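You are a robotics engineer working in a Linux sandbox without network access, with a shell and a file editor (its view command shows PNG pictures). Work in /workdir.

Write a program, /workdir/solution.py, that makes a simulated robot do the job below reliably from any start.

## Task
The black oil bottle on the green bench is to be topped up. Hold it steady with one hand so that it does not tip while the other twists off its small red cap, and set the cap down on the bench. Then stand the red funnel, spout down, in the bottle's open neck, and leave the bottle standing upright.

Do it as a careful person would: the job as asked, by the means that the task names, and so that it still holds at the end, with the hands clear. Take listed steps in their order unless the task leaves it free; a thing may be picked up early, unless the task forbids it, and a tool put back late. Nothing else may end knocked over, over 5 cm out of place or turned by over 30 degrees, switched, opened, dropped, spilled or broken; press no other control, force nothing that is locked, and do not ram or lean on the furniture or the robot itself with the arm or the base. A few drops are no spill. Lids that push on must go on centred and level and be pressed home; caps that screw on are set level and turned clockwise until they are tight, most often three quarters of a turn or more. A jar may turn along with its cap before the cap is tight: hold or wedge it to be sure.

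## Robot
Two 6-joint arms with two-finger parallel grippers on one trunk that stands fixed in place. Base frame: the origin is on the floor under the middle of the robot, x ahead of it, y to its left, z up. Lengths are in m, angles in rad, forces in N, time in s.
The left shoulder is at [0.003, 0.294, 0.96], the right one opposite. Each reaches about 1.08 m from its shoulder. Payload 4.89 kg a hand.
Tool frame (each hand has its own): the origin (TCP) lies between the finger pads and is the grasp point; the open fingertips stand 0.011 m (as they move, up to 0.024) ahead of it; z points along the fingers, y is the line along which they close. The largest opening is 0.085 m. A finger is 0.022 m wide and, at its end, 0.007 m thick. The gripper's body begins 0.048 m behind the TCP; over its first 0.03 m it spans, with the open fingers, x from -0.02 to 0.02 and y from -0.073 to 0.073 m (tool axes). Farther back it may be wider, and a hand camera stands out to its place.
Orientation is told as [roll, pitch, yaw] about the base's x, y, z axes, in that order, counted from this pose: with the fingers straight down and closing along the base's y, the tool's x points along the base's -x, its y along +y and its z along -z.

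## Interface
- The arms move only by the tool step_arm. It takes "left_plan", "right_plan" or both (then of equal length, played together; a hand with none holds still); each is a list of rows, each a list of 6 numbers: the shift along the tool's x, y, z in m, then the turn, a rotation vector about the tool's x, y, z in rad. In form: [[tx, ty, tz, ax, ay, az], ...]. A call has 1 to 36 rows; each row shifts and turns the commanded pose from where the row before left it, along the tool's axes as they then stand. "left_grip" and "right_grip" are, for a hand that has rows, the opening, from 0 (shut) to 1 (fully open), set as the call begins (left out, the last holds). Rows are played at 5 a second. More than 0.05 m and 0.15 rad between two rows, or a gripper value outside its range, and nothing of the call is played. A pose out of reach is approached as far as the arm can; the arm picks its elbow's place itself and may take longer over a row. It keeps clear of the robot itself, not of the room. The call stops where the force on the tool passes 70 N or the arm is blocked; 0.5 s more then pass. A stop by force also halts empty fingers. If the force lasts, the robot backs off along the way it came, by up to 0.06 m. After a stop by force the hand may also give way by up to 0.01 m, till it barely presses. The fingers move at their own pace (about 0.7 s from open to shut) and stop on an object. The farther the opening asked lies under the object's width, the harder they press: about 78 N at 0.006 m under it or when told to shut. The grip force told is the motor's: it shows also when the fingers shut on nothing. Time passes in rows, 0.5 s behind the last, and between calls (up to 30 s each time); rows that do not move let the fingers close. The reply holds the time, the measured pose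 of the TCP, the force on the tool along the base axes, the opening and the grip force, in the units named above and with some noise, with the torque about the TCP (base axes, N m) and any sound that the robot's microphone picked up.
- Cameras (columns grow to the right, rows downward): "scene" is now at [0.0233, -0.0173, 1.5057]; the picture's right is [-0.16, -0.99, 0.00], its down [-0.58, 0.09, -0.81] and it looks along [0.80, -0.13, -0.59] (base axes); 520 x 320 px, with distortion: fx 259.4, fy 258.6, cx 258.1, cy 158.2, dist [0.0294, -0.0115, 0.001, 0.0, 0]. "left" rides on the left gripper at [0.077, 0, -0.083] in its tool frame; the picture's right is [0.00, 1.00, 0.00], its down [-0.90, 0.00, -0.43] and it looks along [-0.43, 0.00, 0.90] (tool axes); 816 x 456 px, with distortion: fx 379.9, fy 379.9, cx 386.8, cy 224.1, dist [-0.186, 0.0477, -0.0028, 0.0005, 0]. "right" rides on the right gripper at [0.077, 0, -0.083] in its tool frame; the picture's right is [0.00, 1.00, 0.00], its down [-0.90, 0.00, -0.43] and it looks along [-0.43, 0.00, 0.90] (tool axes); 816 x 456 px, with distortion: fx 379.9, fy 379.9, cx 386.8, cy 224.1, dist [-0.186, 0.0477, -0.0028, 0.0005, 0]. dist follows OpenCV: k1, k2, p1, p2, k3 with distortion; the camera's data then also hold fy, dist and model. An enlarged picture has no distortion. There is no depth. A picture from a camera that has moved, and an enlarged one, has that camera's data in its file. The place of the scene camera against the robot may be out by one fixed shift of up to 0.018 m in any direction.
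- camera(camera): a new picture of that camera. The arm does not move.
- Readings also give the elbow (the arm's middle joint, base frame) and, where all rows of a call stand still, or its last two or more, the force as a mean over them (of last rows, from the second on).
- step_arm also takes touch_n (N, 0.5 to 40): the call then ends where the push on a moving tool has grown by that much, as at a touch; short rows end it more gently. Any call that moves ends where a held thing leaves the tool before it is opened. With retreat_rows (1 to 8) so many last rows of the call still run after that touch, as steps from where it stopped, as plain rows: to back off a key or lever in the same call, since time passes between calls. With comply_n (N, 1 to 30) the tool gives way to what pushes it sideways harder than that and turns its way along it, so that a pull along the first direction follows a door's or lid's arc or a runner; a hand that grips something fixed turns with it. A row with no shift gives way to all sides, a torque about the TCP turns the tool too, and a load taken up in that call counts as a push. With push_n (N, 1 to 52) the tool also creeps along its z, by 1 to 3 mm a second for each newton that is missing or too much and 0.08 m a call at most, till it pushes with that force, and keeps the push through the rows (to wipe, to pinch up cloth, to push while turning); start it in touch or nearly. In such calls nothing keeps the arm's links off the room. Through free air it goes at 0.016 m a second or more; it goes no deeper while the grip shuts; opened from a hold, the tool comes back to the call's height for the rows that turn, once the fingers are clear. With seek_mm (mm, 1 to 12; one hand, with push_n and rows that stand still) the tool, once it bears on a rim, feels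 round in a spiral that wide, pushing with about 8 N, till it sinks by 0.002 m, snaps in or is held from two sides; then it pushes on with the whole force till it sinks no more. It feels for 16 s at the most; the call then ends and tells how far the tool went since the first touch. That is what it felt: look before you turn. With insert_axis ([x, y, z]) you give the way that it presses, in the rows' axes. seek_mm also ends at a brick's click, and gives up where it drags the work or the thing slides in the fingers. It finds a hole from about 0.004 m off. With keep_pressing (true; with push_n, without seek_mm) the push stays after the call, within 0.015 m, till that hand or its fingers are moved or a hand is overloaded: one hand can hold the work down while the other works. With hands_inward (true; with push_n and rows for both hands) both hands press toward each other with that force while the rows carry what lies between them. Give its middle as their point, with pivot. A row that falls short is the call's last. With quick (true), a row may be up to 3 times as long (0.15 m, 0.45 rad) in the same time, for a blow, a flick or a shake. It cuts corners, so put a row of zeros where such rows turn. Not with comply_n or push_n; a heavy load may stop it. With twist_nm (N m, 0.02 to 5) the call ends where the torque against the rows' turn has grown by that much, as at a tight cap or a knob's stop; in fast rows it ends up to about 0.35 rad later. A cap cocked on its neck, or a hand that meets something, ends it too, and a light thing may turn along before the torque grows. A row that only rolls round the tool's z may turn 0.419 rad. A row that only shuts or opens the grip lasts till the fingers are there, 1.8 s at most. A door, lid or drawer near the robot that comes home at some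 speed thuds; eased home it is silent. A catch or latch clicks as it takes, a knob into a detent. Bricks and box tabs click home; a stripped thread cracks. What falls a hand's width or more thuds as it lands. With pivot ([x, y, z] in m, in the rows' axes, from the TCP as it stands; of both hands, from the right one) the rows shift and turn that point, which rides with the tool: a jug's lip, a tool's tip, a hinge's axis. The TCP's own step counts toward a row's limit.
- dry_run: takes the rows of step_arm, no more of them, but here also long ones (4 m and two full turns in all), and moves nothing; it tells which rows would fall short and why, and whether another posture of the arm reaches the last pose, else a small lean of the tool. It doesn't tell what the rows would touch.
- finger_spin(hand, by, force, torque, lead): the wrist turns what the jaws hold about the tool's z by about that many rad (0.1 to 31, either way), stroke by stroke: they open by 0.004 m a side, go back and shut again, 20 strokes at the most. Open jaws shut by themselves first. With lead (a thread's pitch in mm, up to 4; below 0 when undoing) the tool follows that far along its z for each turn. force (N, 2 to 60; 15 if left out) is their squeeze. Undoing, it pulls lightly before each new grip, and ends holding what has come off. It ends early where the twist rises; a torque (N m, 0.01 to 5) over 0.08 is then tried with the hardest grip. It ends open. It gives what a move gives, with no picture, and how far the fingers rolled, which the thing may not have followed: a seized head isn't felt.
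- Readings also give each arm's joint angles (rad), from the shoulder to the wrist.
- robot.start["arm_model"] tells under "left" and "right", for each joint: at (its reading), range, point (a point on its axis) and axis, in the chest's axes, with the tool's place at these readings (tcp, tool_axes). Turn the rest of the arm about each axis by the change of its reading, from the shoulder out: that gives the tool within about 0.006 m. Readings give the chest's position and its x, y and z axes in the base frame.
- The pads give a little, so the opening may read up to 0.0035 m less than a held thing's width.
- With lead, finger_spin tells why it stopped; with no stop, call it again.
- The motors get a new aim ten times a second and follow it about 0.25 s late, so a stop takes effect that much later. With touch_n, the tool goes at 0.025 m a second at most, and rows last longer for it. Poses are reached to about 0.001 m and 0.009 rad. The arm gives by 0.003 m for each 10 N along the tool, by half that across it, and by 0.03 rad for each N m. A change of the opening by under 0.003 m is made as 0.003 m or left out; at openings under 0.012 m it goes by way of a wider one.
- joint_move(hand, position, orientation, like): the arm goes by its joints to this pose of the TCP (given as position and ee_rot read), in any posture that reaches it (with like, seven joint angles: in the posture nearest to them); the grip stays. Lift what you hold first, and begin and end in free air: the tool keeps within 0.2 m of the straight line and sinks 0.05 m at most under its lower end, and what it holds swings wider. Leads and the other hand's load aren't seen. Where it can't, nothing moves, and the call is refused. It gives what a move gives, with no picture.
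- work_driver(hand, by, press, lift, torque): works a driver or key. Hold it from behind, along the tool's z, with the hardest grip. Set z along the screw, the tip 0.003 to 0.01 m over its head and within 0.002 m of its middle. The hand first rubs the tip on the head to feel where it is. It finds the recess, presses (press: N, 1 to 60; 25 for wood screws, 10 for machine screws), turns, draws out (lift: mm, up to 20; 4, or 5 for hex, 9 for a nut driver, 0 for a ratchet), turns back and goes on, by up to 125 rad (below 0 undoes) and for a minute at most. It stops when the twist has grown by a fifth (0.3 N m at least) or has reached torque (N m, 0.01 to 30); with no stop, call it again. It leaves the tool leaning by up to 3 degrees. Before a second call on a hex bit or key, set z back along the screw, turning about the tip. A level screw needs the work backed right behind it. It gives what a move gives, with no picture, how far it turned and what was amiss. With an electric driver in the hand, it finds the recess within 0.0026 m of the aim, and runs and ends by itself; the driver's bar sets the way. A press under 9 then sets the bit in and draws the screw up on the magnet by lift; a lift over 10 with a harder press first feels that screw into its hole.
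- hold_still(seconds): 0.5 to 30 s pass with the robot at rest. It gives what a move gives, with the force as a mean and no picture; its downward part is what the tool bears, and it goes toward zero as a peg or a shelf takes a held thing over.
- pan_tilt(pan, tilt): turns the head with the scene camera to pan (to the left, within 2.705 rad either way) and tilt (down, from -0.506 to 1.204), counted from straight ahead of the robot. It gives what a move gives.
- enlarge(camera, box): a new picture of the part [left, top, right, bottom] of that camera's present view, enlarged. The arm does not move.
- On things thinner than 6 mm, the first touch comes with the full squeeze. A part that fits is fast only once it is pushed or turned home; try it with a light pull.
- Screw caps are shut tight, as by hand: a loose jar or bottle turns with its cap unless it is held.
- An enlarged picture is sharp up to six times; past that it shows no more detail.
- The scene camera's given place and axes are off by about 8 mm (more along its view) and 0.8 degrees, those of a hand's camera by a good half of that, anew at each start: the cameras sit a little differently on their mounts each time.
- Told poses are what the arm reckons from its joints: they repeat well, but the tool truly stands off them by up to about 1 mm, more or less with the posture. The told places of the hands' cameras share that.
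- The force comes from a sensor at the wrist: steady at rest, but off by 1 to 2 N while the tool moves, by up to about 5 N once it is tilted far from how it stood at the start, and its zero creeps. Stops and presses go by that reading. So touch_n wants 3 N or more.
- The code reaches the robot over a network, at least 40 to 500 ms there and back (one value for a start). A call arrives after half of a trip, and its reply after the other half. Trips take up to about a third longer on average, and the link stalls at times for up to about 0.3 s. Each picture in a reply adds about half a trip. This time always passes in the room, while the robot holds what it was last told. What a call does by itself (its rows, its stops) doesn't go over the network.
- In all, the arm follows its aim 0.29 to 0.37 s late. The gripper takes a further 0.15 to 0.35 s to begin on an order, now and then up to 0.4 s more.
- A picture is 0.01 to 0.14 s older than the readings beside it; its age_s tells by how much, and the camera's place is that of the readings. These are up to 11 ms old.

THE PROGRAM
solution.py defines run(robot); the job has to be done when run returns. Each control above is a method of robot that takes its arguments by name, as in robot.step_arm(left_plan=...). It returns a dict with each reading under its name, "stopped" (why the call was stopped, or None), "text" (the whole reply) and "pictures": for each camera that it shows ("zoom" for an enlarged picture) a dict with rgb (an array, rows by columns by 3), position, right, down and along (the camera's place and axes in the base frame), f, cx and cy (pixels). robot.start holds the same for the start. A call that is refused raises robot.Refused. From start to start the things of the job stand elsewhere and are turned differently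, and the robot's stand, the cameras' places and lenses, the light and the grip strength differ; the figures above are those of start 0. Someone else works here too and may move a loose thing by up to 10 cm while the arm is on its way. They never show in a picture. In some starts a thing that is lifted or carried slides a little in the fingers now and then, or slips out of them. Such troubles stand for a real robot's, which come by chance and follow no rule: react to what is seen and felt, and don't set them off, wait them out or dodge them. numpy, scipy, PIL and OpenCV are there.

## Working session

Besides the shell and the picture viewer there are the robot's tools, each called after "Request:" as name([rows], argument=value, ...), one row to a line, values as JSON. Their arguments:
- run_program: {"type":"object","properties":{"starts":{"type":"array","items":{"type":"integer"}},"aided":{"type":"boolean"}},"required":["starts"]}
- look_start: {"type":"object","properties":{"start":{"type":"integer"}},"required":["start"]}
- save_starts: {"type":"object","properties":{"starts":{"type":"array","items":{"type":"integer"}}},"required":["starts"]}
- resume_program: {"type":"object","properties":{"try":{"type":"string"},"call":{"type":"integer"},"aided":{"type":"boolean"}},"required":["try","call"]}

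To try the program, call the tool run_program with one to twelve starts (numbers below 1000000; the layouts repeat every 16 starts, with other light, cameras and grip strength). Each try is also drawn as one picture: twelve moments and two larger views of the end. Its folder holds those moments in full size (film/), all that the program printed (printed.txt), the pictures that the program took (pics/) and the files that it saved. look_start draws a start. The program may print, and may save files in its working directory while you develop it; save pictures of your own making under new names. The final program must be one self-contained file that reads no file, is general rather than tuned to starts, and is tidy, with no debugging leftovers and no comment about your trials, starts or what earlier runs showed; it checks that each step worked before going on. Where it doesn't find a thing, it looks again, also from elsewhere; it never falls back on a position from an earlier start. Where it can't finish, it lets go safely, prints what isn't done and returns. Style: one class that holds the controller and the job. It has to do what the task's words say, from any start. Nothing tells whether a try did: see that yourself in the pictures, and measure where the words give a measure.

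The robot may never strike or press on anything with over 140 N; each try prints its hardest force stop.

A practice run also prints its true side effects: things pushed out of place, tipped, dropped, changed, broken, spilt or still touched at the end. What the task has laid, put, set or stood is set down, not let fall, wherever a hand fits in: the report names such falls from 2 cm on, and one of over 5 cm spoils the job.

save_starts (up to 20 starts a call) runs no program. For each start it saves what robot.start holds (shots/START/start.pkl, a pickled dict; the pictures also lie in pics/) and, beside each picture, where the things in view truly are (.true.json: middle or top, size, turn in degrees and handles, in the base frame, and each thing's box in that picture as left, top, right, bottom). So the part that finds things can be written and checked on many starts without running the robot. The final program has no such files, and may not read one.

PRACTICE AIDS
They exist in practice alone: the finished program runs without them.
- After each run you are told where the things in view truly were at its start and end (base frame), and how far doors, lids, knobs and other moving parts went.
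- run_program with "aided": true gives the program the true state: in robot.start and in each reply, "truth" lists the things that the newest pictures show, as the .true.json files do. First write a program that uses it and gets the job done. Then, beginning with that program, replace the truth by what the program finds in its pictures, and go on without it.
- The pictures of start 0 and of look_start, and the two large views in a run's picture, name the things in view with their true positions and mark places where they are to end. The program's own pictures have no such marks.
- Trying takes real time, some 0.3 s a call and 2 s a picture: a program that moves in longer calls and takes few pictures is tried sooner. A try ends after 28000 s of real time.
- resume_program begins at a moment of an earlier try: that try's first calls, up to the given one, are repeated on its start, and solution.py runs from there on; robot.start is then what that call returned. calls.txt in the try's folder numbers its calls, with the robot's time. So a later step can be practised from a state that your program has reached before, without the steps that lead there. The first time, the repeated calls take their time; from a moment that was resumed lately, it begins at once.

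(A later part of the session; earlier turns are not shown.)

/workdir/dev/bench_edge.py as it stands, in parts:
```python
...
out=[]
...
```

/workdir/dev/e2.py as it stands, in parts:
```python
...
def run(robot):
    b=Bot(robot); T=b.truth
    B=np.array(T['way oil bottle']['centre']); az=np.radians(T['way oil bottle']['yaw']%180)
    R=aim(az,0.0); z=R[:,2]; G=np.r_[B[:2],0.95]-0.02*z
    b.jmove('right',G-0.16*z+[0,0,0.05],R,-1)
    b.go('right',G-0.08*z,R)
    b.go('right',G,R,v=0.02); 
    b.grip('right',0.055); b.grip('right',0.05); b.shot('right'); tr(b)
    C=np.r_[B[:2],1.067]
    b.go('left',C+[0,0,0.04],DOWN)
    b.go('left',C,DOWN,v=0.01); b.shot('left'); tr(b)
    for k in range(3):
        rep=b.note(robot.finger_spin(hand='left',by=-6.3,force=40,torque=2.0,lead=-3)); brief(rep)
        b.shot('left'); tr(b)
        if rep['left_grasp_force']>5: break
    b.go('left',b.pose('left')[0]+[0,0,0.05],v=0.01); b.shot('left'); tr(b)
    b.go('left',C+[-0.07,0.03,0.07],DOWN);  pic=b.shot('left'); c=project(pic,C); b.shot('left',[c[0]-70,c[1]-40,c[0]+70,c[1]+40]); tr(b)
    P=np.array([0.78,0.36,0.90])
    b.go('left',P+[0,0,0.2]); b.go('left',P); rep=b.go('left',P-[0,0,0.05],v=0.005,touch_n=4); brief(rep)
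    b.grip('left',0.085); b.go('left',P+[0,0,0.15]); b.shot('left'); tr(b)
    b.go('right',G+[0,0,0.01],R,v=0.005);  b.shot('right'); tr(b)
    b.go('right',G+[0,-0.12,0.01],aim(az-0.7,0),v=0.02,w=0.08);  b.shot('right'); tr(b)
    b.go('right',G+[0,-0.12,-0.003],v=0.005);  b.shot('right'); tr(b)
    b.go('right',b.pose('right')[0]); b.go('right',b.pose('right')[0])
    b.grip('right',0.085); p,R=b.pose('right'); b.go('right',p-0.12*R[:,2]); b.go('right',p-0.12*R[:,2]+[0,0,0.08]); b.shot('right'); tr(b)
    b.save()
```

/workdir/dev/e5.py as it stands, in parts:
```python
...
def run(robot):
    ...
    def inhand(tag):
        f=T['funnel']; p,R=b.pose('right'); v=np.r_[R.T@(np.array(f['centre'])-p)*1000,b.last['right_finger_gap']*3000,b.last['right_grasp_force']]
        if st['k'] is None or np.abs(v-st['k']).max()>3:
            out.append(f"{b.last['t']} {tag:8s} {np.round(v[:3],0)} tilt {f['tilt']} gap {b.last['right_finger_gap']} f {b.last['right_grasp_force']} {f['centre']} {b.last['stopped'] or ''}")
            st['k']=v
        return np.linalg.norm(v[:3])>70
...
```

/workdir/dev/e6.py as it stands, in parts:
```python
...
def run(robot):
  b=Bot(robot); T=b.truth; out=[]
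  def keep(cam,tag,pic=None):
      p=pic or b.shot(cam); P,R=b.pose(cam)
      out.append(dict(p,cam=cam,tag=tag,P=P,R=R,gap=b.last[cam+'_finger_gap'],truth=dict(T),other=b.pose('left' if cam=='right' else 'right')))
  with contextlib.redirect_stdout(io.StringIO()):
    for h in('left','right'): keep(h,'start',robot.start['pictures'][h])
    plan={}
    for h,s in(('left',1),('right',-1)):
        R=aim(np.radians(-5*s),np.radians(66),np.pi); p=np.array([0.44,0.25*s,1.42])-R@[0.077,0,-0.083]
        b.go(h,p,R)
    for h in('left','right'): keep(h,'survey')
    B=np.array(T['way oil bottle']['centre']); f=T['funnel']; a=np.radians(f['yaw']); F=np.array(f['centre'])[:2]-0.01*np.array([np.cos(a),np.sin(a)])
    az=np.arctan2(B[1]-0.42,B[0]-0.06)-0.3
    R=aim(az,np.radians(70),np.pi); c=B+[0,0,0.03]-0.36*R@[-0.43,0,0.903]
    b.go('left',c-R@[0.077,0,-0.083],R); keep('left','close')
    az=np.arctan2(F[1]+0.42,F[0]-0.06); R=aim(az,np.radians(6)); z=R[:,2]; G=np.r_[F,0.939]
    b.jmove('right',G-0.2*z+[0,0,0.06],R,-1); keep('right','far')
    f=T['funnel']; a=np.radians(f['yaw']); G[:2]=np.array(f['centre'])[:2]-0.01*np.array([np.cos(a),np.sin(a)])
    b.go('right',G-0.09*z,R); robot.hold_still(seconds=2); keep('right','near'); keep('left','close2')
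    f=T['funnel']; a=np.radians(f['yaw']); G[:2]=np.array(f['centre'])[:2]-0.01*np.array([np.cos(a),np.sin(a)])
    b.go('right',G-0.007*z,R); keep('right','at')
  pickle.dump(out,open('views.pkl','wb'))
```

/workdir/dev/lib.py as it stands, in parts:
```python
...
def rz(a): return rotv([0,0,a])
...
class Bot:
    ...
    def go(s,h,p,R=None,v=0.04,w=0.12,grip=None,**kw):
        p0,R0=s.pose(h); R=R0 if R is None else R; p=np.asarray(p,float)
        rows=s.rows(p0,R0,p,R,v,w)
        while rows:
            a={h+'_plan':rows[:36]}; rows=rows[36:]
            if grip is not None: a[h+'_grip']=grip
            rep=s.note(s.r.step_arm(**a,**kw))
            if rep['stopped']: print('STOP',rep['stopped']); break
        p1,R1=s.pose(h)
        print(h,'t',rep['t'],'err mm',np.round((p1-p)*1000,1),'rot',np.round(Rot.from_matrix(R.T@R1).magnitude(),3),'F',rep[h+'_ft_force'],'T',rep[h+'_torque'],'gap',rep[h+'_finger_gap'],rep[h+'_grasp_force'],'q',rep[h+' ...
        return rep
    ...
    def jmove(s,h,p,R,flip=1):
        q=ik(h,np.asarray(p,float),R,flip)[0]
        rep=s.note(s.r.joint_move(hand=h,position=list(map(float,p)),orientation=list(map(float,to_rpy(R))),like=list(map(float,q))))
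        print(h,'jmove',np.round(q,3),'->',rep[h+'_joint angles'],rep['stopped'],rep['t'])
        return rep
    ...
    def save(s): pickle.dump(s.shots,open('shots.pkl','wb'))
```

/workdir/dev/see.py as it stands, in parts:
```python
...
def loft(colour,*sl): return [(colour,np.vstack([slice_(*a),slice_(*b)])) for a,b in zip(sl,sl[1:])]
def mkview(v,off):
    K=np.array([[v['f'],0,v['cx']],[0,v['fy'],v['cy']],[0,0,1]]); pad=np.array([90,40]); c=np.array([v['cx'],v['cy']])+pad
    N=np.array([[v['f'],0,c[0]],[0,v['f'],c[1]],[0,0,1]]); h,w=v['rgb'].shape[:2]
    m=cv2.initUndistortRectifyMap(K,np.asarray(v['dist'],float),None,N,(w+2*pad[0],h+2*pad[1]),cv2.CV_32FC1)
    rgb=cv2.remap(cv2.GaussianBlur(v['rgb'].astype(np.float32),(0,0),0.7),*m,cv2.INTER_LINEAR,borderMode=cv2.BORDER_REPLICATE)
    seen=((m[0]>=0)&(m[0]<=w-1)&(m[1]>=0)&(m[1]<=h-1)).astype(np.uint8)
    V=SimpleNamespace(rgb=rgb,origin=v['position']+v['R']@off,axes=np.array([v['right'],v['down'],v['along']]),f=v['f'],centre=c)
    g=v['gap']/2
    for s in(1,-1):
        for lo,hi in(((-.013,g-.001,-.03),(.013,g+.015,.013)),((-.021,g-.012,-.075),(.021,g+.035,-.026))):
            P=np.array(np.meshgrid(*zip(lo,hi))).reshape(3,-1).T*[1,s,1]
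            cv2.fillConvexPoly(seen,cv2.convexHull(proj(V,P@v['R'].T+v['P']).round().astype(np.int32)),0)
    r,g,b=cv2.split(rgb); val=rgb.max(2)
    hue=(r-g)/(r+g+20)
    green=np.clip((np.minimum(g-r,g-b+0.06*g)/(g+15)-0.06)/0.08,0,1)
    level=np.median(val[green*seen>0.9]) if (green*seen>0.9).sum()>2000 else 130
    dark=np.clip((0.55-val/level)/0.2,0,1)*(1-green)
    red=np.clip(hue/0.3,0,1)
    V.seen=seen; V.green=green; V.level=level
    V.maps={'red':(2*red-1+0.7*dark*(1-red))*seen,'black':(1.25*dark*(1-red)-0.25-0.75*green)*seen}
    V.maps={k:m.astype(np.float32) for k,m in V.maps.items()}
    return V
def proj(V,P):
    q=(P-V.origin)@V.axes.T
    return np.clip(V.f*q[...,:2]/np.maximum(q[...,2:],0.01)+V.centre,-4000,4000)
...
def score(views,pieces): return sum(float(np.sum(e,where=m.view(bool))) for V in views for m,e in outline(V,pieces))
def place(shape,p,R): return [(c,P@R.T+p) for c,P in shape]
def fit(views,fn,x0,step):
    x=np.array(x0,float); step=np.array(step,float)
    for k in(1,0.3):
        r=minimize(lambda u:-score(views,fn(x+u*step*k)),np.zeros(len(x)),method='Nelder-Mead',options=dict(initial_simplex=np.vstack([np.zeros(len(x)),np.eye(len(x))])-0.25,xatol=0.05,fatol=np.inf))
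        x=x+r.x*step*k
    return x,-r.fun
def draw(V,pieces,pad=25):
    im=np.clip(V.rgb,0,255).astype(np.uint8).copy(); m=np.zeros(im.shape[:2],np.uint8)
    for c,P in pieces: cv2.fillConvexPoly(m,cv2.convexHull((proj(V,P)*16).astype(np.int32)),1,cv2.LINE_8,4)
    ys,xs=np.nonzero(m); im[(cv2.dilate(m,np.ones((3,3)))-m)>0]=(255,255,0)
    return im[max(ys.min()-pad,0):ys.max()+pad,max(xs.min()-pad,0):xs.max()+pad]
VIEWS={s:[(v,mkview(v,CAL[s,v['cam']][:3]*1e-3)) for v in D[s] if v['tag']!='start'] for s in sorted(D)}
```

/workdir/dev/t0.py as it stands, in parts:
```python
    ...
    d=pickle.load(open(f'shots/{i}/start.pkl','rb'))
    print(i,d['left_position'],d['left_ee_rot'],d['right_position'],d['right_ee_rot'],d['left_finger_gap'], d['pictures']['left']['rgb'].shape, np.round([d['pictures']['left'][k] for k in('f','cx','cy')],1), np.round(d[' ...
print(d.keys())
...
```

View /workdir/pics/s.png

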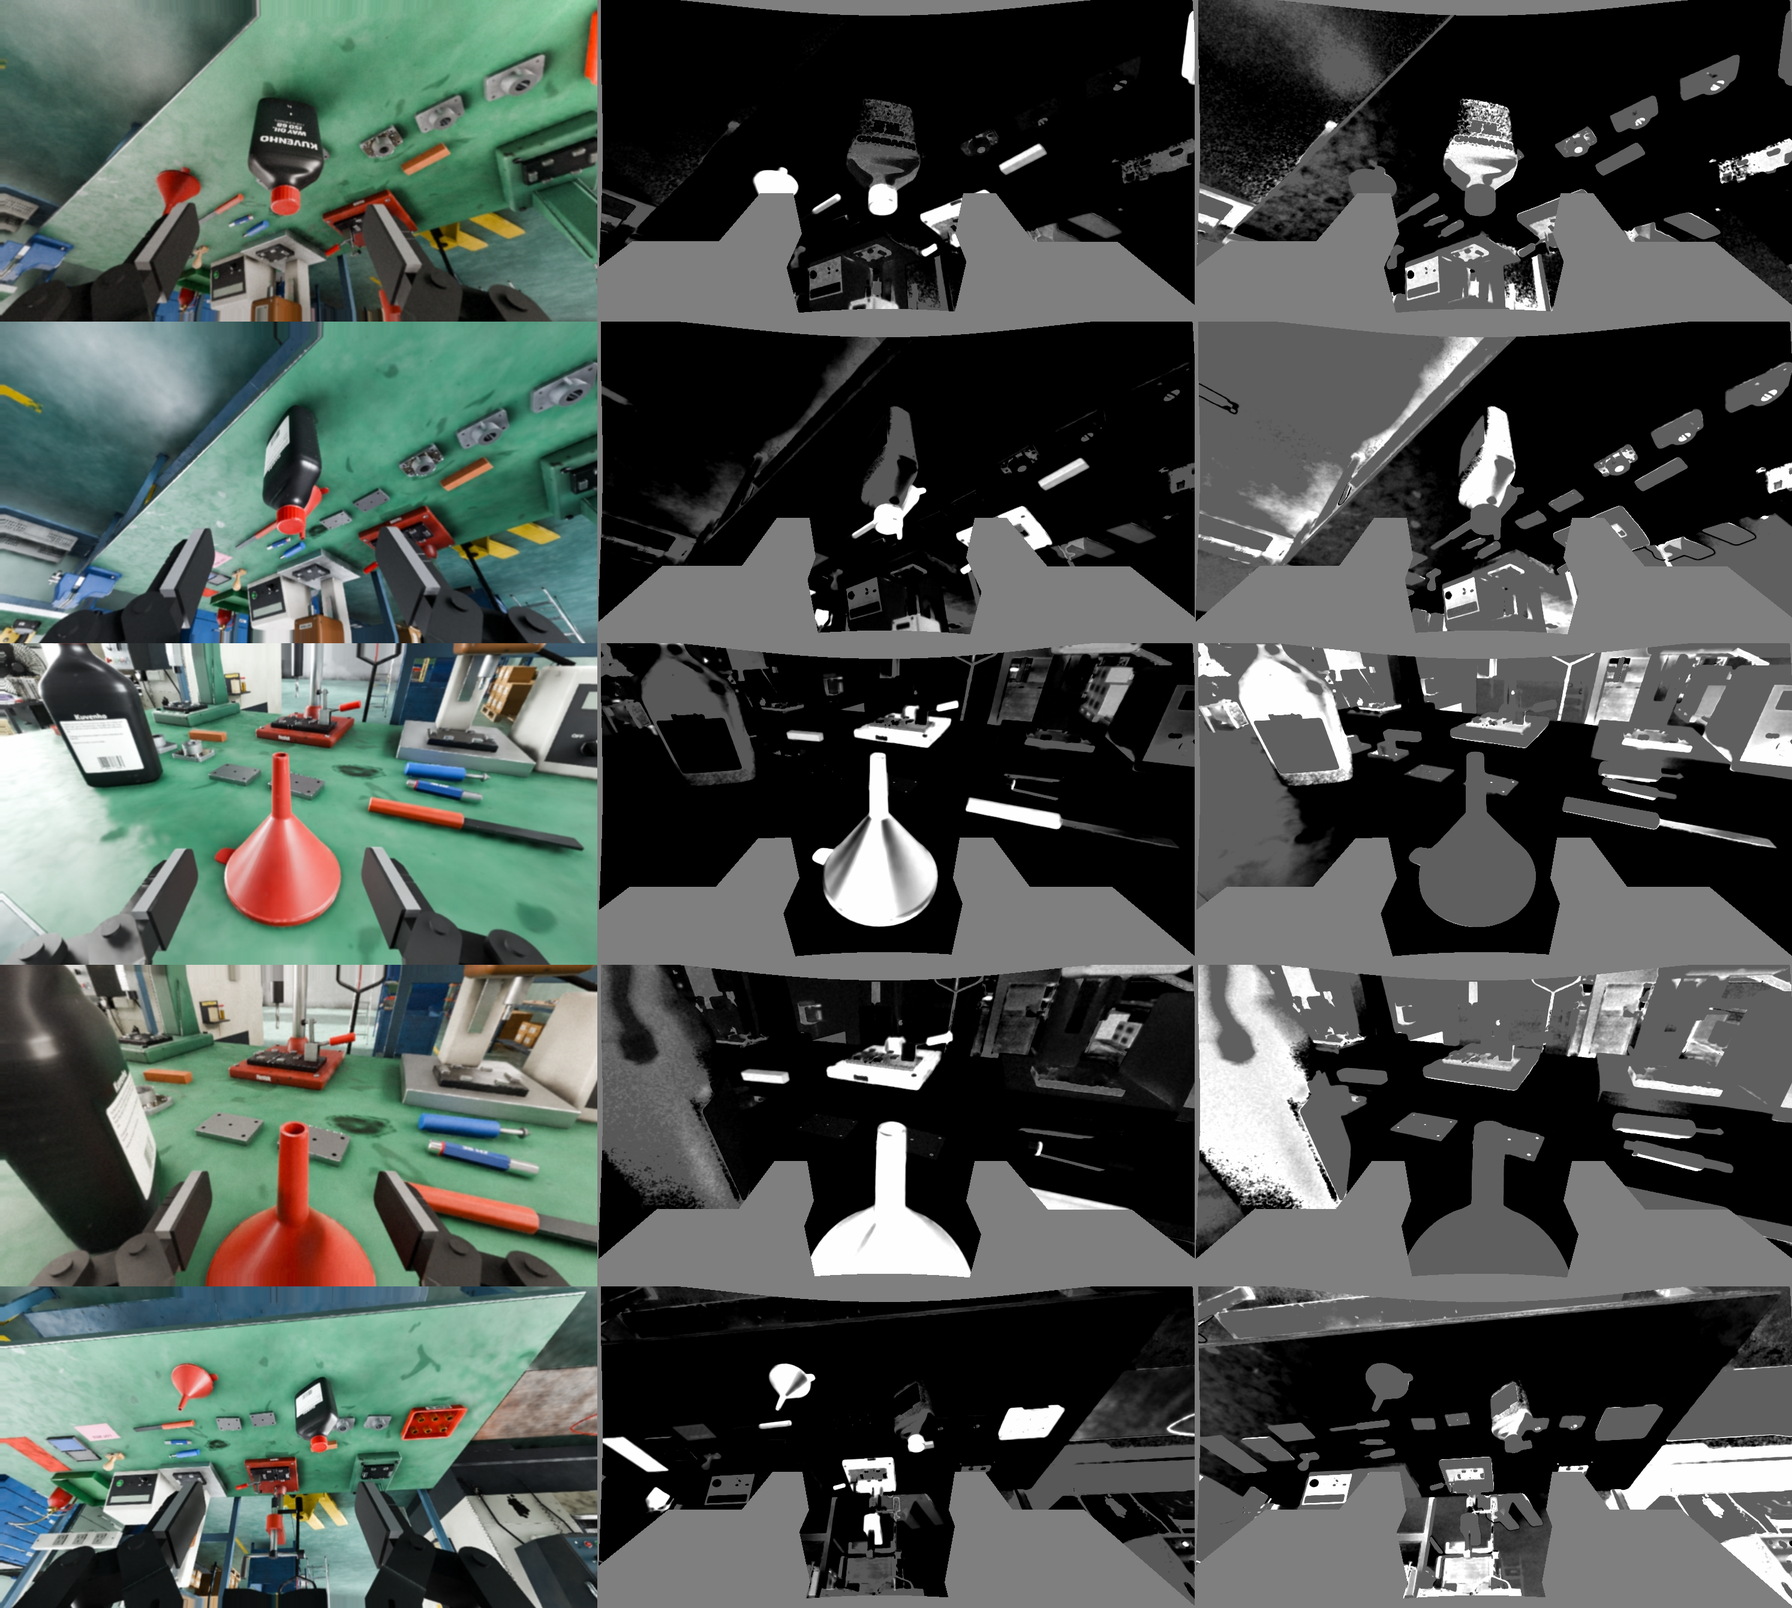

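```bash
cd /workdir; cat >> dev/see.py <<'E'
BODY=loft('black',(0.002,.0585,.029,.02),(.135,.0585,.029,.02),(.16,.052,.026,.02),(.18,.033,.022,.02),(.195,.018),(.206,.017))
CAP=loft('red',(.204,.0195),(.226,.0195))
FUN=loft('red',(0,.0575),(.072,.008),(.125,.0055))
def truth(v):
    b=v['truth']['way oil bottle']; f=v['truth']['funnel']; a=np.radians(f['yaw'])
    return np.r_[b['centre'][:2],np.radians(b['yaw'])],np.array(f['centre'])[:2]-0.01*np.array([np.cos(a),np.sin(a)])
def stand(shape): return lambda x: place(shape,np.r_[x[:2],0.85],rz(x[2]) if len(x)>2 else np.eye(3))
def sil(V,pieces):
    m=np.zeros(V.seen.shape,np.uint8)
    for c,P in pieces: cv2.fillConvexPoly(m,cv2.convexHull((proj(V,P)*16).astype(np.int32)),1,cv2.LINE_8,4)
    return m
E
cat > dev/t3.py <<'E'
from see import *
import matplotlib; matplotlib.use('Agg'); import matplotlib.pyplot as plt
S={k:[] for k in('body','body band','fun','fun band','cap')}
k7=np.ones((9,9)); k15=np.ones((25,25))
for s in VIEWS:
    for v,V in VIEWS[s]:
        if v['tag'] not in('survey','close','near'): continue
        B,F=truth(v); mb,mc,mf=sil(V,stand(BODY)(B)),sil(V,stand(CAP)(B)),sil(V,stand(FUN)(F))
        al=cv2.dilate(mb|mc|mf,k7)
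        for k,m in(('body',cv2.erode(mb,k7)&~cv2.dilate(mc|mf,k7)),('body band',cv2.dilate(mb,k15)&~al),('fun',cv2.erode(mf,k7)&~cv2.dilate(mb,k7)),('fun band',cv2.dilate(mf,k15)&~al),('cap',cv2.erode(mc,k7))):
            px=V.rgb[(m&V.seen)>0]
            if len(px)>50: S[k].append(px[np.random.randint(0,len(px),400)]/V.level)
fig,ax=plt.subplots(2,5,figsize=(18,8))
for i,k in enumerate(S):
    p=np.vstack(S[k])
    ax[0,i].hist2d(p[:,1],p[:,1]-p[:,0],bins=80,range=[[0,1.8],[-1.4,.8]] if i>1 else [[0,1.8],[-.3,.7]],norm=matplotlib.colors.LogNorm()); ax[0,i].set_title(k+' g vs g-r'); ax[0,i].grid()
    ax[1,i].hist2d(p[:,1]-p[:,2],p[:,1]-p[:,0],bins=80,range=[[-.4,.5],[-1.4,.8]] if i>1 else [[-.4,.5],[-.3,.7]],norm=matplotlib.colors.LogNorm()); ax[1,i].set_title('g-b vs g-r'); ax[1,i].grid()
plt.tight_layout(); plt.savefig('pics/s.png',dpi=85)
E
python dev/t3.py
```

```text
Traceback (most recent call last):
  File "/workdir/dev/t3.py", line 2, in <module>
    import matplotlib; matplotlib.use('Agg'); import matplotlib.pyplot as plt
    ^^^^^^^^^^^^^^^^^
ModuleNotFoundError: No module named 'matplotlib'
```

```bash
cd /workdir; python - <<'E'
s=open('dev/t3.py').read()
s=s.replace("import matplotlib; matplotlib.use('Agg'); import matplotlib.pyplot as plt\n","")
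s=s[:s.index('fig,ax')]+'''
np.set_printoptions(precision=2,suppress=True,linewidth=150)
q=[.5,2,10,25,50,75,90,98,99.5]
for k in S:
    p=np.vstack(S[k]); r,g,b=p.T; print(k)
    for n,x in(('g',g),('g-r',g-r),('g-b',g-b),('(r-g)/(r+g)',(r-g)/(r+g+.13)),('g-(r+b)/2',g-(r+b)/2),('g-.8r-.2b',g-.8*r-.2*b)): print('  %12s'%n,np.percentile(x,q))
'''
open('dev/t3.py','w').write(s)
E
python dev/t3.py
```

```text
body
             g [0.07 0.09 0.12 0.16 0.24 0.52 1.26 1.62 1.76]
           g-r [-0.09 -0.07 -0.03 -0.    0.02  0.05  0.08  0.14  0.21]
           g-b [-0.05 -0.03 -0.01  0.    0.02  0.04  0.05  0.08  0.11]
   (r-g)/(r+g) [-0.33 -0.29 -0.19 -0.11 -0.03  0.    0.02  0.05  0.06]
     g-(r+b)/2 [-0.03 -0.02 -0.01  0.    0.02  0.03  0.06  0.1   0.16]
     g-.8r-.2b [-0.06 -0.04 -0.02  0.    0.02  0.04  0.07  0.12  0.19]
body band
             g [0.17 0.37 0.59 0.75 0.91 1.04 1.16 1.34 1.49]
           g-r [-0.54 -0.04  0.07  0.25  0.34  0.39  0.44  0.49  0.52]
           g-b [-0.03 -0.01  0.06  0.13  0.18  0.22  0.25  0.3   0.32]
   (r-g)/(r+g) [-0.4  -0.37 -0.32 -0.28 -0.22 -0.14 -0.04  0.02  0.39]
     g-(r+b)/2 [-0.21 -0.    0.06  0.2   0.26  0.3   0.33  0.37  0.4 ]
     g-.8r-.2b [-0.41 -0.02  0.06  0.23  0.31  0.36  0.4   0.44  0.47]
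fun
             g [0.09 0.14 0.24 0.32 0.46 0.65 0.85 1.12 1.32]
           g-r [-1.22 -1.16 -1.04 -0.94 -0.83 -0.71 -0.54 -0.3  -0.16]
           g-b [-0.02 -0.    0.03  0.05  0.08  0.11  0.13  0.16  0.18]
   (r-g)/(r+g) [0.05 0.12 0.24 0.35 0.45 0.54 0.61 0.67 0.72]
     g-(r+b)/2 [-0.54 -0.51 -0.46 -0.42 -0.38 -0.32 -0.25 -0.14 -0.07]
     g-.8r-.2b [-0.95 -0.9  -0.81 -0.73 -0.65 -0.56 -0.42 -0.24 -0.12]
fun band
             g [0.16 0.36 0.69 0.89 1.   1.12 1.29 1.5  1.54]
           g-r [-0.93 -0.55  0.1   0.21  0.31  0.38  0.42  0.48  0.52]
           g-b [-0.05  0.01  0.09  0.14  0.18  0.22  0.25  0.28  0.3 ]
   (r-g)/(r+g) [-0.37 -0.33 -0.29 -0.24 -0.18 -0.1  -0.04  0.38  0.54]
     g-(r+b)/2 [-0.41 -0.22  0.09  0.17  0.25  0.3   0.32  0.35  0.38]
     g-.8r-.2b [-0.71 -0.42  0.1   0.19  0.28  0.35  0.38  0.43  0.46]
cap
             g [0.01 0.02 0.07 0.19 0.37 0.51 0.64 0.85 1.07]
           g-r [-1.53 -1.43 -1.29 -1.16 -1.05 -0.93 -0.81 -0.6  -0.36]
           g-b [0.01 0.01 0.04 0.07 0.1  0.14 0.18 0.23 0.25]
   (r-g)/(r+g) [0.15 0.26 0.38 0.47 0.56 0.7  0.79 0.84 0.86]
     g-(r+b)/2 [-0.67 -0.63 -0.56 -0.52 -0.47 -0.42 -0.37 -0.28 -0.16]
     g-.8r-.2b [-1.19 -1.11 -1.   -0.9  -0.82 -0.73 -0.63 -0.47 -0.28]
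```

```bash
cd /workdir; python - <<'E'
s=open('dev/see.py').read()
a=s.index("    r,g,b=cv2.split(rgb)"); b=s.index("    V.seen=seen")
s=s[:a]+'''    ramp=lambda x,a,b: np.clip((x-a)/(b-a),0,1)
    r,g,b=cv2.split(rgb)
    bench=(g>r+25)&(g>b+8)&(seen>0)
    level=np.median(g[bench]) if bench.mean()>0.02 else 140
    green=ramp(g-r,.08*level,.2*level)*ramp(g-b,-.03*level,.04*level)
    red=ramp((r-g)/(r+g+20),.03,.2)*ramp(r-g,.08*level,.16*level)
    dark=ramp(rgb.max(2),.62*level,.35*level)*(1-green)*(1-red)
'''+s[b:]
s=s.replace("2*red-1+0.7*dark*(1-red)","2*red-1+0.7*dark").replace("1.25*dark*(1-red)-0.25","1.25*dark-0.25")
open('dev/see.py','w').write(s)
E
cat > dev/t4.py <<'E'
from see import *
import time
np.set_printoptions(precision=1,suppress=True,linewidth=150)
def mk(c):
    return loft('black',(0.0,c[0]-c[11],c[1]-c[11],c[2]-c[11]),(.008,c[0],c[1],c[2]),(.13,c[0],c[1],c[2]),(.15,c[3],c[4],c[2]),(.17,c[5],c[6],min(c[2],c[6])),(.185,c[7],c[8],c[8]),(.195,c[9]),(.206,c[10]))+loft('red',(c[12],c[14]),(c[13],c[14]))
c=np.array([.0585,.029,.02,.056,.028,.042,.024,.028,.02,.018,.017,.002,.204,.226,.0195])
def mf(c): return loft('red',(0,c[0]),(c[1],c[0]),(c[2],c[3]),(c[4],c[5]))
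f=np.array([.0575,.002,.072,.008,.125,.0055])
IB=[(V,truth(v)[0]) for s in VIEWS for v,V in VIEWS[s] if v['tag'] in('close','far','near')]
IB=[(V,x) for V,x in IB if (sil(V,stand(BODY)(x))&V.seen).sum()>6000]
IF=[(V,truth(v)[1]) for s in VIEWS for v,V in VIEWS[s] if v['tag'] in('far','near','at')]
for name,I,fn,c in(('bottle',IB,mk,c),('funnel',IF,mf,f)):
  for it in range(2):
    t=time.time(); X=[fit([V],stand(fn(c)),x,[.003,.003,.05][:len(x)])[0] for V,x in I]
    E=np.array([a-x for a,(V,x) in zip(X,I)])*[1e3,1e3,57.3][:len(X[0])]; print(name,len(I),'med abs',np.median(np.abs(E),0),'90%',np.percentile(np.abs(E),90,0),'mean',E.mean(0),round((time.time()-t)/len(I),2))
    use=[(V,a) for a,(V,x),e in zip(X,I,E) if np.abs(e).max()<6]
    def S(c): sh=stand(fn(c)); return sum(score([V],sh(a))*np.linalg.norm(V.origin[:2]-a[:2]) for V,a in use)
    best=S(c)
    for st in(.002,.001,.0005):
        for i in range(len(c)):
            for sg in(1,-1):
                while True:
                    c2=c.copy(); c2[i]+=sg*st
                    if c2[i]<0 or (s2:=S(c2))<=best: break
                    c,best=c2,s2
    print(c*1e3)
E
time python dev/t4.py
```

```text
bottle 54 med abs [3.1 2.7 2.5] 90% [6.9 9.  7.8] mean [ 2.   2.3 -1.5] 0.04
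[ 57.5  28.   17.5  57.   28.   41.5  22.   27.   21.   16.5   0.    2.  202.  225.   19.5]
bottle 54 med abs [2.6 2.8 2.2] 90% [5.8 9.1 6.8] mean [ 2.   2.  -1.3] 0.03
[ 57.5  27.5  17.5  57.   28.   41.5  22.   27.   21.   16.5   0.    1.5 202.  225.   19.5]
funnel 66 med abs [1.8 0.8] 90% [3.4 1.9] mean [1.4 0.5] 0.01
[ 57.5   5.   71.5   8.  123.5   6.5]
funnel 66 med abs [1.6 0.7] 90% [3.1 1.9] mean [1.  0.3] 0.01
[ 57.5   5.   71.5   8.  124.    6.5]
real	0m19.562s
user	0m14.263s
sys	0m2.577s
```

```bash
cd /workdir; python - <<'E'
s=open('dev/see.py').read()
s=s.replace("BODY=loft('black',(0.002,.0585,.029,.02),(.135,.0585,.029,.02),(.16,.052,.026,.02),(.18,.033,.022,.02),(.195,.018),(.206,.017))","BODY=loft('black',(0.001,.0575,.028,.018),(.148,.0575,.028,.018),(.17,.0415,.022,.018),(.185,.027,.021,.021),(.195,.0165),(.204,.0165))")
s=s.replace("CAP=loft('red',(.204,.0195),(.226,.0195))","CAP=loft('red',(.203,.0195),(.226,.0195))").replace("FUN=loft('red',(0,.0575),(.072,.008),(.125,.0055))","FUN=loft('red',(0,.0575),(.004,.0575),(.072,.008),(.124,.0063))")
open('dev/see.py','w').write(s)
E
cat > dev/t5.py <<'E'
from see import *
np.set_printoptions(precision=1,suppress=True,linewidth=150)
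ims=[]
for name,shape,k,tags in(('bottle',BODY+CAP,0,('survey','close','far','near')),('funnel',FUN,1,('survey','far','near','at'))):
  for tag in tags:
    E=[]
    for s in VIEWS:
        vs=[(v,V) for v,V in VIEWS[s] if v['tag']==tag]; x=truth(vs[0][0])[k]; Vs=[V for v,V in vs]
        if (sil(Vs[0],stand(shape)(x))&Vs[0].seen).sum()<(500 if tag=='survey' else 4000): continue
        a=fit(Vs,stand(shape),x+np.array([.004,-.004,.1])[:len(x)],[.005,.005,.1][:len(x)])[0]; e=(a-x)*[1e3,1e3,57.3][:len(x)]; E.append(e)
        if k==0 and tag=='close':
            im=draw(Vs[0],stand(shape)(a)); im=cv2.resize(im,None,fx=330/im.shape[0],fy=330/im.shape[0]); im=np.pad(im,((0,0),(0,300),(0,0)))[:330,:220].copy(); cv2.putText(im,f'{s} {e}',(2,12),0,.4,(255,255,255)); ims.append(im)
    E=np.array(E); print(name,tag,len(E),'mean',E.mean(0),'std',E.std(0),'max',np.abs(E).max(0))
ims=ims[:16]
Image.fromarray(np.vstack([np.hstack(ims[:8]),np.hstack(ims[8:])])).save('pics/s.png')
E
time python dev/t5.py
```

```text
bottle survey 22 mean [ 1.  -1.  -2.5] std [3.7 1.6 5.5] max [ 8.8  3.7 13.3]
bottle close 22 mean [ 0.6 -1.4 -2.1] std [2.8 2.1 4.5] max [ 6.3  6.  10.8]
bottle far 21 mean [ 3.5  4.2 -1.5] std [2.9 3.9 3.8] max [ 9.6 12.2 11.6]
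bottle near 12 mean [0.9 4.7 2.8] std [3.9 2.7 5.2] max [ 7.1  9.3 17.2]
funnel survey 22 mean [-0.1 -0.6] std [3.2 1.8] max [7.1 4.8]
funnel far 22 mean [0.9 0.3] std [2.  1.3] max [3.5 2.8]
funnel near 22 mean [0.5 0.2] std [1.5 0.9] max [3.5 2.1]
funnel at 22 mean [1.9 0.6] std [1.1 0.8] max [4.1 2.4]
real	0m17.923s
user	0m11.078s
sys	0m2.558s
```

View /workdir/pics/s.png

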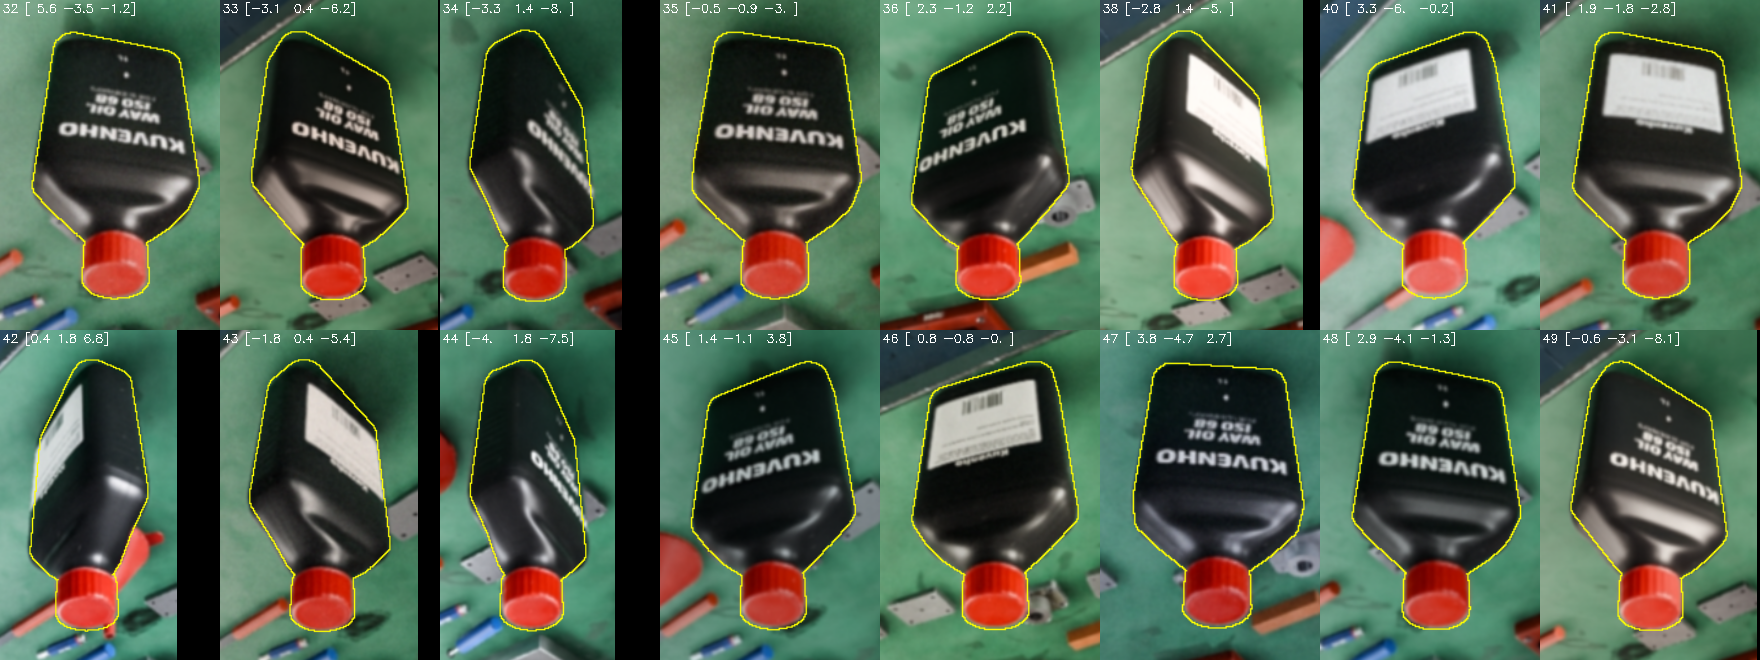

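```bash
cd /workdir; sed -i 's/1.25\*dark-0.25-0.75\*green/dark-green-0.3*red/' dev/see.py; cat > dev/t4.py <<'E'
from see import *
import time,copy
np.set_printoptions(precision=1,suppress=True,linewidth=150)
def mk(c):
    return loft('black',(0.0,c[0]-c[11],c[1]-c[11],c[2]-c[11]),(.008,c[0],c[1],c[2]),(c[15],c[0],c[1],c[2]),(.155,c[3],c[4],min(c[16],c[4])),(.17,c[5],c[6],min(c[17],c[6])),(.185,c[7],c[8],c[8]),(.195,c[9]),(.204,c[9]))+loft('red',(c[12],c[14]),(c[13],c[14]))
c=np.array([.0575,.028,.02,.054,.027,.042,.022,.027,.02,.017,.017,.002,.203,.226,.0195,.135,.02,.02])
IB=[(V,truth(v)[0]) for s in VIEWS for v,V in VIEWS[s] if v['tag'] in('close','far','near','survey')]
IB=[(V,x) for V,x in IB if (sil(V,stand(BODY)(x))&V.seen).sum()>3000]
def shifted(V,d): W=copy.copy(V); W.centre=V.centre+d; return W
for it in range(3):
    sh=stand(mk(c)); use=[]
    for V,x in IB:
        P=sh(x); r=minimize(lambda d:-score([shifted(V,d)],P),[0,0],method='Nelder-Mead',options=dict(initial_simplex=[[-1,-1],[2,-1],[-1,2]],xatol=.1,fatol=np.inf)); use.append((shifted(V,r.x),x,r.x))
    dd=np.array([u[2] for u in use]); print('shift',dd.mean(0),dd.std(0))
    def S(c): sh=stand(mk(c)); return sum(score([V],sh(a))*np.linalg.norm(V.origin-np.r_[a[:2],.95]) for V,a,_ in use)
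    best=S(c)
    for st in(.002,.001,.0005):
        for i in range(len(c)):
            for sg in(1,-1):
                while True:
                    c2=c.copy(); c2[i]+=sg*st
                    if c2[i]<0 or (s2:=S(c2))<=best: break
                    c,best=c2,s2
    print(c*1e3)
    E=np.array([fit([V],stand(mk(c)),x,[.003,.003,.05])[0]-x for V,x in IB])*[1e3,1e3,57.3]; print(len(IB),'med abs',np.median(np.abs(E),0),'90%',np.percentile(np.abs(E),90,0),'mean',E.mean(0))
E
time python dev/t4.py
```

```text
shift [-0.7 -0.2] [2.2 2.4]
[ 56.5  26.5  18.   55.5  25.   42.   22.   27.   21.   11.5  17.    2.  201.5 225.5  19.5 136.   16.5  20. ]
100 med abs [2.3 1.8 2.2] 90% [6.2 5.1 5.4] mean [ 0.4  0.1 -0.6]
shift [-0.5 -0.3] [2.  2.3]
[ 56.5  26.5  18.   55.5  25.   42.   22.   27.   21.   11.5  17.    2.  201.5 225.5  19.5 136.   16.5  20. ]
100 med abs [2.3 1.8 2.2] 90% [6.2 5.1 5.4] mean [ 0.4  0.1 -0.6]
shift [-0.5 -0.3] [2.  2.3]
[ 56.5  26.5  18.   55.5  25.   42.   22.   27.   21.   11.5  17.    2.  201.5 225.5  19.5 136.   16.5  20. ]
100 med abs [2.3 1.8 2.2] 90% [6.2 5.1 5.4] mean [ 0.4  0.1 -0.6]
real	0m36.187s
user	0m29.353s
sys	0m2.671s
```

```bash
cd /workdir; cat > dev/main.py <<'E'
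"""Open the oil bottle and stand the funnel in its neck.

The right hand holds the bottle while the left one twists the cap off and sets it down.
The right hand then takes the funnel by its spout, turns it over and lowers it into the neck.
Things are located by fitting their outlines to the pictures of the two hand cameras.
"""
import itertools
import warnings
from types import SimpleNamespace

import cv2
import numpy as np
from scipy.optimize import minimize
from scipy.spatial.transform import Rotation

HANDS = ("left", "right")
OTHER = {"left": "right", "right": "left"}
UP = np.array([0.0, 0.0, 1.0])
FINGERS_DOWN = np.diag([-1.0, 1.0, -1.0])
BENCH = 0.85
BENCH_X = np.arange(0.5, 1.3, 0.005)
BENCH_Y = np.arange(-0.7, 0.8, 0.005)

# The left arm; the right one is its mirror image.
ARM_BASE = np.array([0.06, 0.42, 0.96])
UPPER_ARM, FOREARM, WRIST_OFFSET, WRIST_LINK, TOOL_LENGTH = 0.425, 0.392, 0.134, 0.1, 0.242
FULL_STRETCH, EASY_STRETCH, ROLL_LIMIT = 0.808, 0.79, 3.03
OPEN = 0.085
CAMERA_PLACE = np.array([0.077, 0.0, -0.083])
CAMERA_TILT = 0.445
# Palm, body, camera and wrist as boxes (lowest and highest corner) in the tool frame.
HAND_BOXES = np.array([
    [[-0.020, -0.040, -0.080], [0.020, 0.040, -0.048]],
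    [[-0.040, -0.050, -0.190], [0.040, 0.050, -0.078]],
    [[0.040, -0.022, -0.115], [0.097, 0.022, -0.074]],
    [[-0.055, -0.055, -0.300], [0.055, 0.055, -0.190]]])
# Edges of a finger pad (start, end, brighter side), with y counted from the pad's face.
PAD_EDGES = np.array([
    [[11.0, 1.4, -24.0], [11.0, 1.4, 6.0], [0, 1, 0]],
    [[11.0, 6.7, -24.0], [11.0, 6.7, 1.0], [0, -1, 0]],
    [[11.0, 0.0, -24.0], [11.0, 0.0, 6.0], [-1, 0, 0]],
    [[-10.8, 0.0, -20.0], [-10.8, 0.0, 6.0], [-1, 0, 0]],
    [[-9.0, 0.0, -26.4], [9.0, 0.0, -26.4], [0, 0, 1]],
    [[-6.0, 0.0, 10.9], [6.0, 0.0, 10.9], [0, 0, 1]]]) / 1000

BOTTLE_WIDTH, NECK_TOP = 0.056, 0.223
CAP_WIDTH, CAP_HEIGHT, CAP_SEAT = 0.039, 0.0225, 0.203
FUNNEL_HEIGHT, SPOUT_GRIP, FUNNEL_LYING = 0.125, 0.089, 1.95


def unit(v):
    return np.asarray(v, float) / np.linalg.norm(v)


def distance(a, b):
    return float(np.linalg.norm(a - b))


def rotation(vector):
    return cv2.Rodrigues(np.asarray(vector, float))[0]


def rotation_vector(R):
    return Rotation.from_matrix(R).as_rotvec()


def yaw(angle):
    return rotation(angle * UP)


def wrap(angle):
    return (angle + np.pi) % (2 * np.pi) - np.pi


def ramp(x, zero, one):
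    return np.clip((x - zero) / (one - zero), 0, 1)


def aim(heading, dip, roll=0.0):
    """Tool axes that point to heading and dip below level; at roll 0 the camera is on top."""
    z = np.array([np.cos(heading) * np.cos(dip), np.sin(heading) * np.cos(dip), -np.sin(dip)])
    y = np.array([np.sin(heading), -np.cos(heading), 0.0])
    return np.column_stack([np.cross(y, z), y, z]) @ yaw(roll)


def frame(p, R):
    return SimpleNamespace(p=np.asarray(p, float), R=R)


def compose(outer, inner):
    return frame(outer.p + outer.R @ inner.p, outer.R @ inner.R)


def inverse(pose):
    return frame(-pose.R.T @ pose.p, pose.R.T)


def raised(pose, height):
    return frame(pose.p + height * UP, pose.R)


def drawn_back(pose, length):
    return frame(pose.p - length * pose.R[:, 2], pose.R)


def between(start, end, step, turn):
    """Evenly spaced poses that lead from start (left out) to end."""
    swing = rotation_vector(start.R.T @ end.R)
    count = int(np.ceil(max(distance(start.p, end.p) / step, np.linalg.norm(swing) / turn, 1)))
    return [frame(start.p + (end.p - start.p) * part, start.R @ rotation(swing * part))
            for part in np.arange(1, count + 1) / count]


def solve_arm(hand, pose, posture):
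    """Joint angles, stretch and first wrist joint; posture -1 has the wrist flipped over."""
    mirror = np.diag([1.0, 1.0 if hand == "left" else -1.0, 1.0])
    x, _, z = (mirror @ pose.R).T
    wrist = mirror @ pose.p - TOOL_LENGTH * z - ARM_BASE
    offset = min(WRIST_OFFSET / np.hypot(*wrist[:2]), 1.0)
    swing = np.arctan2(wrist[1], wrist[0]) + np.arcsin(offset)
    outward = np.array([np.cos(swing), np.sin(swing), 0.0])
    normal = np.array([-outward[1], outward[0], 0.0])
    link = posture * np.cross(z, normal)
    bend = np.arctan2(posture * np.linalg.norm(link), -z @ normal)
    link /= np.linalg.norm(link) + 1e-12
    wrist -= WRIST_LINK * link
    stretch = np.hypot(wrist @ outward, wrist[2])
    cosine = (stretch ** 2 - UPPER_ARM ** 2 - FOREARM ** 2) / (2 * UPPER_ARM * FOREARM)
    elbow = np.arccos(np.clip(cosine, -1, 1))
    shoulder = (np.arctan2(wrist @ outward, wrist[2])
                - np.arctan2(FOREARM * np.sin(elbow), UPPER_ARM + FOREARM * np.cos(elbow)))
    pitch = 1.8 + wrap(shoulder + elbow + np.pi / 2 - np.arctan2(link @ outward, link[2]) - 1.8)
    roll = np.arctan2(np.cross(link, x) @ z, -link @ x)
    return SimpleNamespace(joints=[-swing, shoulder, 0.0, elbow, pitch, bend, roll],
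                           stretch=stretch, wrist=mirror @ (wrist + ARM_BASE))


def finger_boxes(gap):
    """Pads and their linkages as boxes in the tool frame."""
    half, ahead = gap / 2, 0.013 * np.sqrt(max(1 - gap / OPEN, 0))
    boxes = np.array([[[-0.012, half, -0.030], [0.012, half + 0.014, 0.012 + ahead]],
                      [[-0.020, half - 0.005, -0.075], [0.020, half + 0.032, ahead - 0.026]]])
    return np.concatenate([boxes, np.sort(boxes * [1, -1, 1], axis=1)])


def box_points(box, pose, count=2):
    grid = np.meshgrid(*np.linspace(*box, count).T)
    return np.reshape(grid, (3, -1)).T @ pose.R.T + pose.p


def section(height, half_length, half_width=None, corner=None):
    """A level circle, or a rectangle with rounded corners."""
    half_width = half_width or half_length
    corner = corner or half_width
    angles = (np.arange(24) + 0.5) * np.pi / 12
    outward = np.column_stack([np.cos(angles), np.sin(angles)])
    flat = corner * outward + np.sign(outward) * [half_length - corner, half_width - corner]
    return np.column_stack([flat, np.full(len(flat), height)])


def loft(colour, *sections):
    """A shape: a list of convex pieces, each with its colour, that join the sections."""
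    return [(colour, np.vstack([section(*low), section(*high)]))
            for low, high in zip(sections, sections[1:])]


def placed(shape, pose):
    return [(colour, points @ pose.R.T + pose.p) for colour, points in shape]


def surface(pieces):
    """Points spread over the sides of lofted pieces."""
    points = []
    for _, piece in pieces:
        low, high = np.split(piece, 2)
        rings = np.linspace(low, high, 2 + int(distance(low[0], high[0]) / 0.02))
        points.append(np.linspace(rings, np.roll(rings, 1, axis=1), 4)[:3].reshape(-1, 3))
    return np.unique(np.round(np.vstack(points) / 0.005), axis=0) * 0.005


BODY = loft("black", (0.001, 0.0565, 0.0265, 0.018), (0.136, 0.0565, 0.0265, 0.018),
            (0.155, 0.0555, 0.025, 0.0165), (0.17, 0.042, 0.022, 0.02), (0.185, 0.027, 0.021),
            (0.196, 0.0155))
SHUT_BOTTLE = BODY + loft("red", (CAP_SEAT, CAP_WIDTH / 2), (CAP_SEAT + CAP_HEIGHT, CAP_WIDTH / 2))
OPEN_BOTTLE = BODY + loft("black", (0.196, 0.0165), (NECK_TOP, 0.0165))
CAP = loft("red", (0.0, CAP_WIDTH / 2), (CAP_HEIGHT, CAP_WIDTH / 2))
FUNNEL = loft("red", (0.0, 0.0575), (0.004, 0.0575), (0.072, 0.008), (FUNNEL_HEIGHT, 0.0062))


def standing(x, y, heading=0.0):
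    return frame([x, y, BENCH], yaw(heading))


def project(view, points):
    local = (points - view.origin) @ view.axes.T
    pixels = view.focal * local[..., :2] / np.maximum(local[..., 2:], 0.01) + view.centre
    return np.clip(pixels, -4000, 4000)


def sample(image, pixels):
    pixels = pixels.astype(np.float32)
    return cv2.remap(image, pixels[..., 0], pixels[..., 1], cv2.INTER_LINEAR)


def fill(mask, pixels, value):
    cv2.fillConvexPoly(mask, cv2.convexHull((pixels * 16).astype(np.int32)), value, cv2.LINE_8, 4)


def outlines(view, pieces, margin=0):
    """For each colour, the pixels that the pieces cover within a window of the view."""
    pixels = [project(view, points) for _, points in pieces]
    corners, size = np.vstack(pixels), view.seen.shape[::-1]
    low = np.clip(corners.min(0) - margin, 0, size).astype(int)
    high = np.clip(corners.max(0) + margin + 2, 0, size).astype(int)
    masks = {}
    if (high > low).all():
        for (colour, _), outline in zip(pieces, pixels):
            mask = masks.setdefault(colour, np.zeros((high - low)[::-1], np.uint8))
            fill(mask, outline - low, 1)
    return masks, np.s_[low[1]:high[1], low[0]:high[0]]


def support(views, pieces):
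    """Sum of the evidence for the pieces' colours inside their outlines."""
    total = 0.0
    for view in views:
        masks, window = outlines(view, pieces)
        total += sum(cv2.mean(view.evidence[colour][window], mask)[0] * cv2.countNonZero(mask)
                     for colour, mask in masks.items())
    return total


def contrast(views, pieces):
    """Share of the right colour inside the outlines, less its share just outside them."""
    hits, areas = np.zeros(2), np.zeros(2)
    for view in views:
        masks, window = outlines(view, pieces, margin=10)
        for colour, mask in masks.items():
            rim = cv2.dilate(mask, np.ones((15, 15))) - cv2.dilate(mask, np.ones((5, 5)))
            zones = np.array([mask, rim]) * view.seen[window]
            hits += (zones * view.colours[colour][window]).sum(axis=(1, 2))
            areas += zones.sum(axis=(1, 2))
    return float(hits / areas @ [1, -1]) if areas.min() > 150 else 0.0


def climb(score, start, steps):
    """The parameters near start at which score is highest."""
    best = np.array(start, float)
    simplex = np.vstack([np.zeros(len(best)), np.eye(len(best))]) - 0.25
    for scale in np.outer([1.0, 0.3], steps):
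        found = minimize(lambda u: -score(best + u * scale), simplex[0], method="Nelder-Mead",
                         options={"initial_simplex": simplex, "xatol": 0.05, "fatol": np.inf})
        best = best + found.x * scale
    return best


def fit(views, shape, pose_of, starts, steps):
    """The pose, among those that pose_of(*parameters) gives, whose outline matches best."""
    def score(parameters):
        return support(views, placed(shape, pose_of(*parameters)))

    pose = pose_of(*max((climb(score, start, steps) for start in starts), key=score))
    pose.contrast = contrast(views, placed(shape, pose))
    return pose


def likely_places(views, probes, count):
    """Places on the bench above which the views show the probes' colours at their heights."""
    x, y = np.meshgrid(BENCH_X, BENCH_Y, indexing="ij")
    merit = sum(sample(cv2.blur(view.evidence[colour], (9, 9)),
                       project(view, np.dstack([x, y, np.full_like(x, BENCH + height)])))
                for view in views for colour, height in probes)
    merit = cv2.blur(merit, (3, 3))
    for _ in range(count):
        best = np.unravel_index(merit.argmax(), merit.shape)
        if merit[best] <= 0:
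            return
        yield x[best], y[best]
        merit[np.hypot(x - x[best], y - y[best]) < 0.07] = 0


class OilBottleJob:
    """Controller and job. A step that can't be done raises RuntimeError."""

    def __init__(self, robot):
        self.robot = robot
        self.state = robot.start
        self.mount = {hand: np.zeros(3) for hand in HANDS}
        self.load = dict.fromkeys(HANDS)
        self.bottle_shape = SHUT_BOTTLE
        self.bottle = self.funnel = self.cap = None
        self.room = None

    # ---- The job ----

    def run(self):
        steps = [(self.prepare, "find the bottle and the funnel"),
                 (self.hold_bottle, "hold the bottle"),
                 (self.twist_cap_off, "twist the cap off"),
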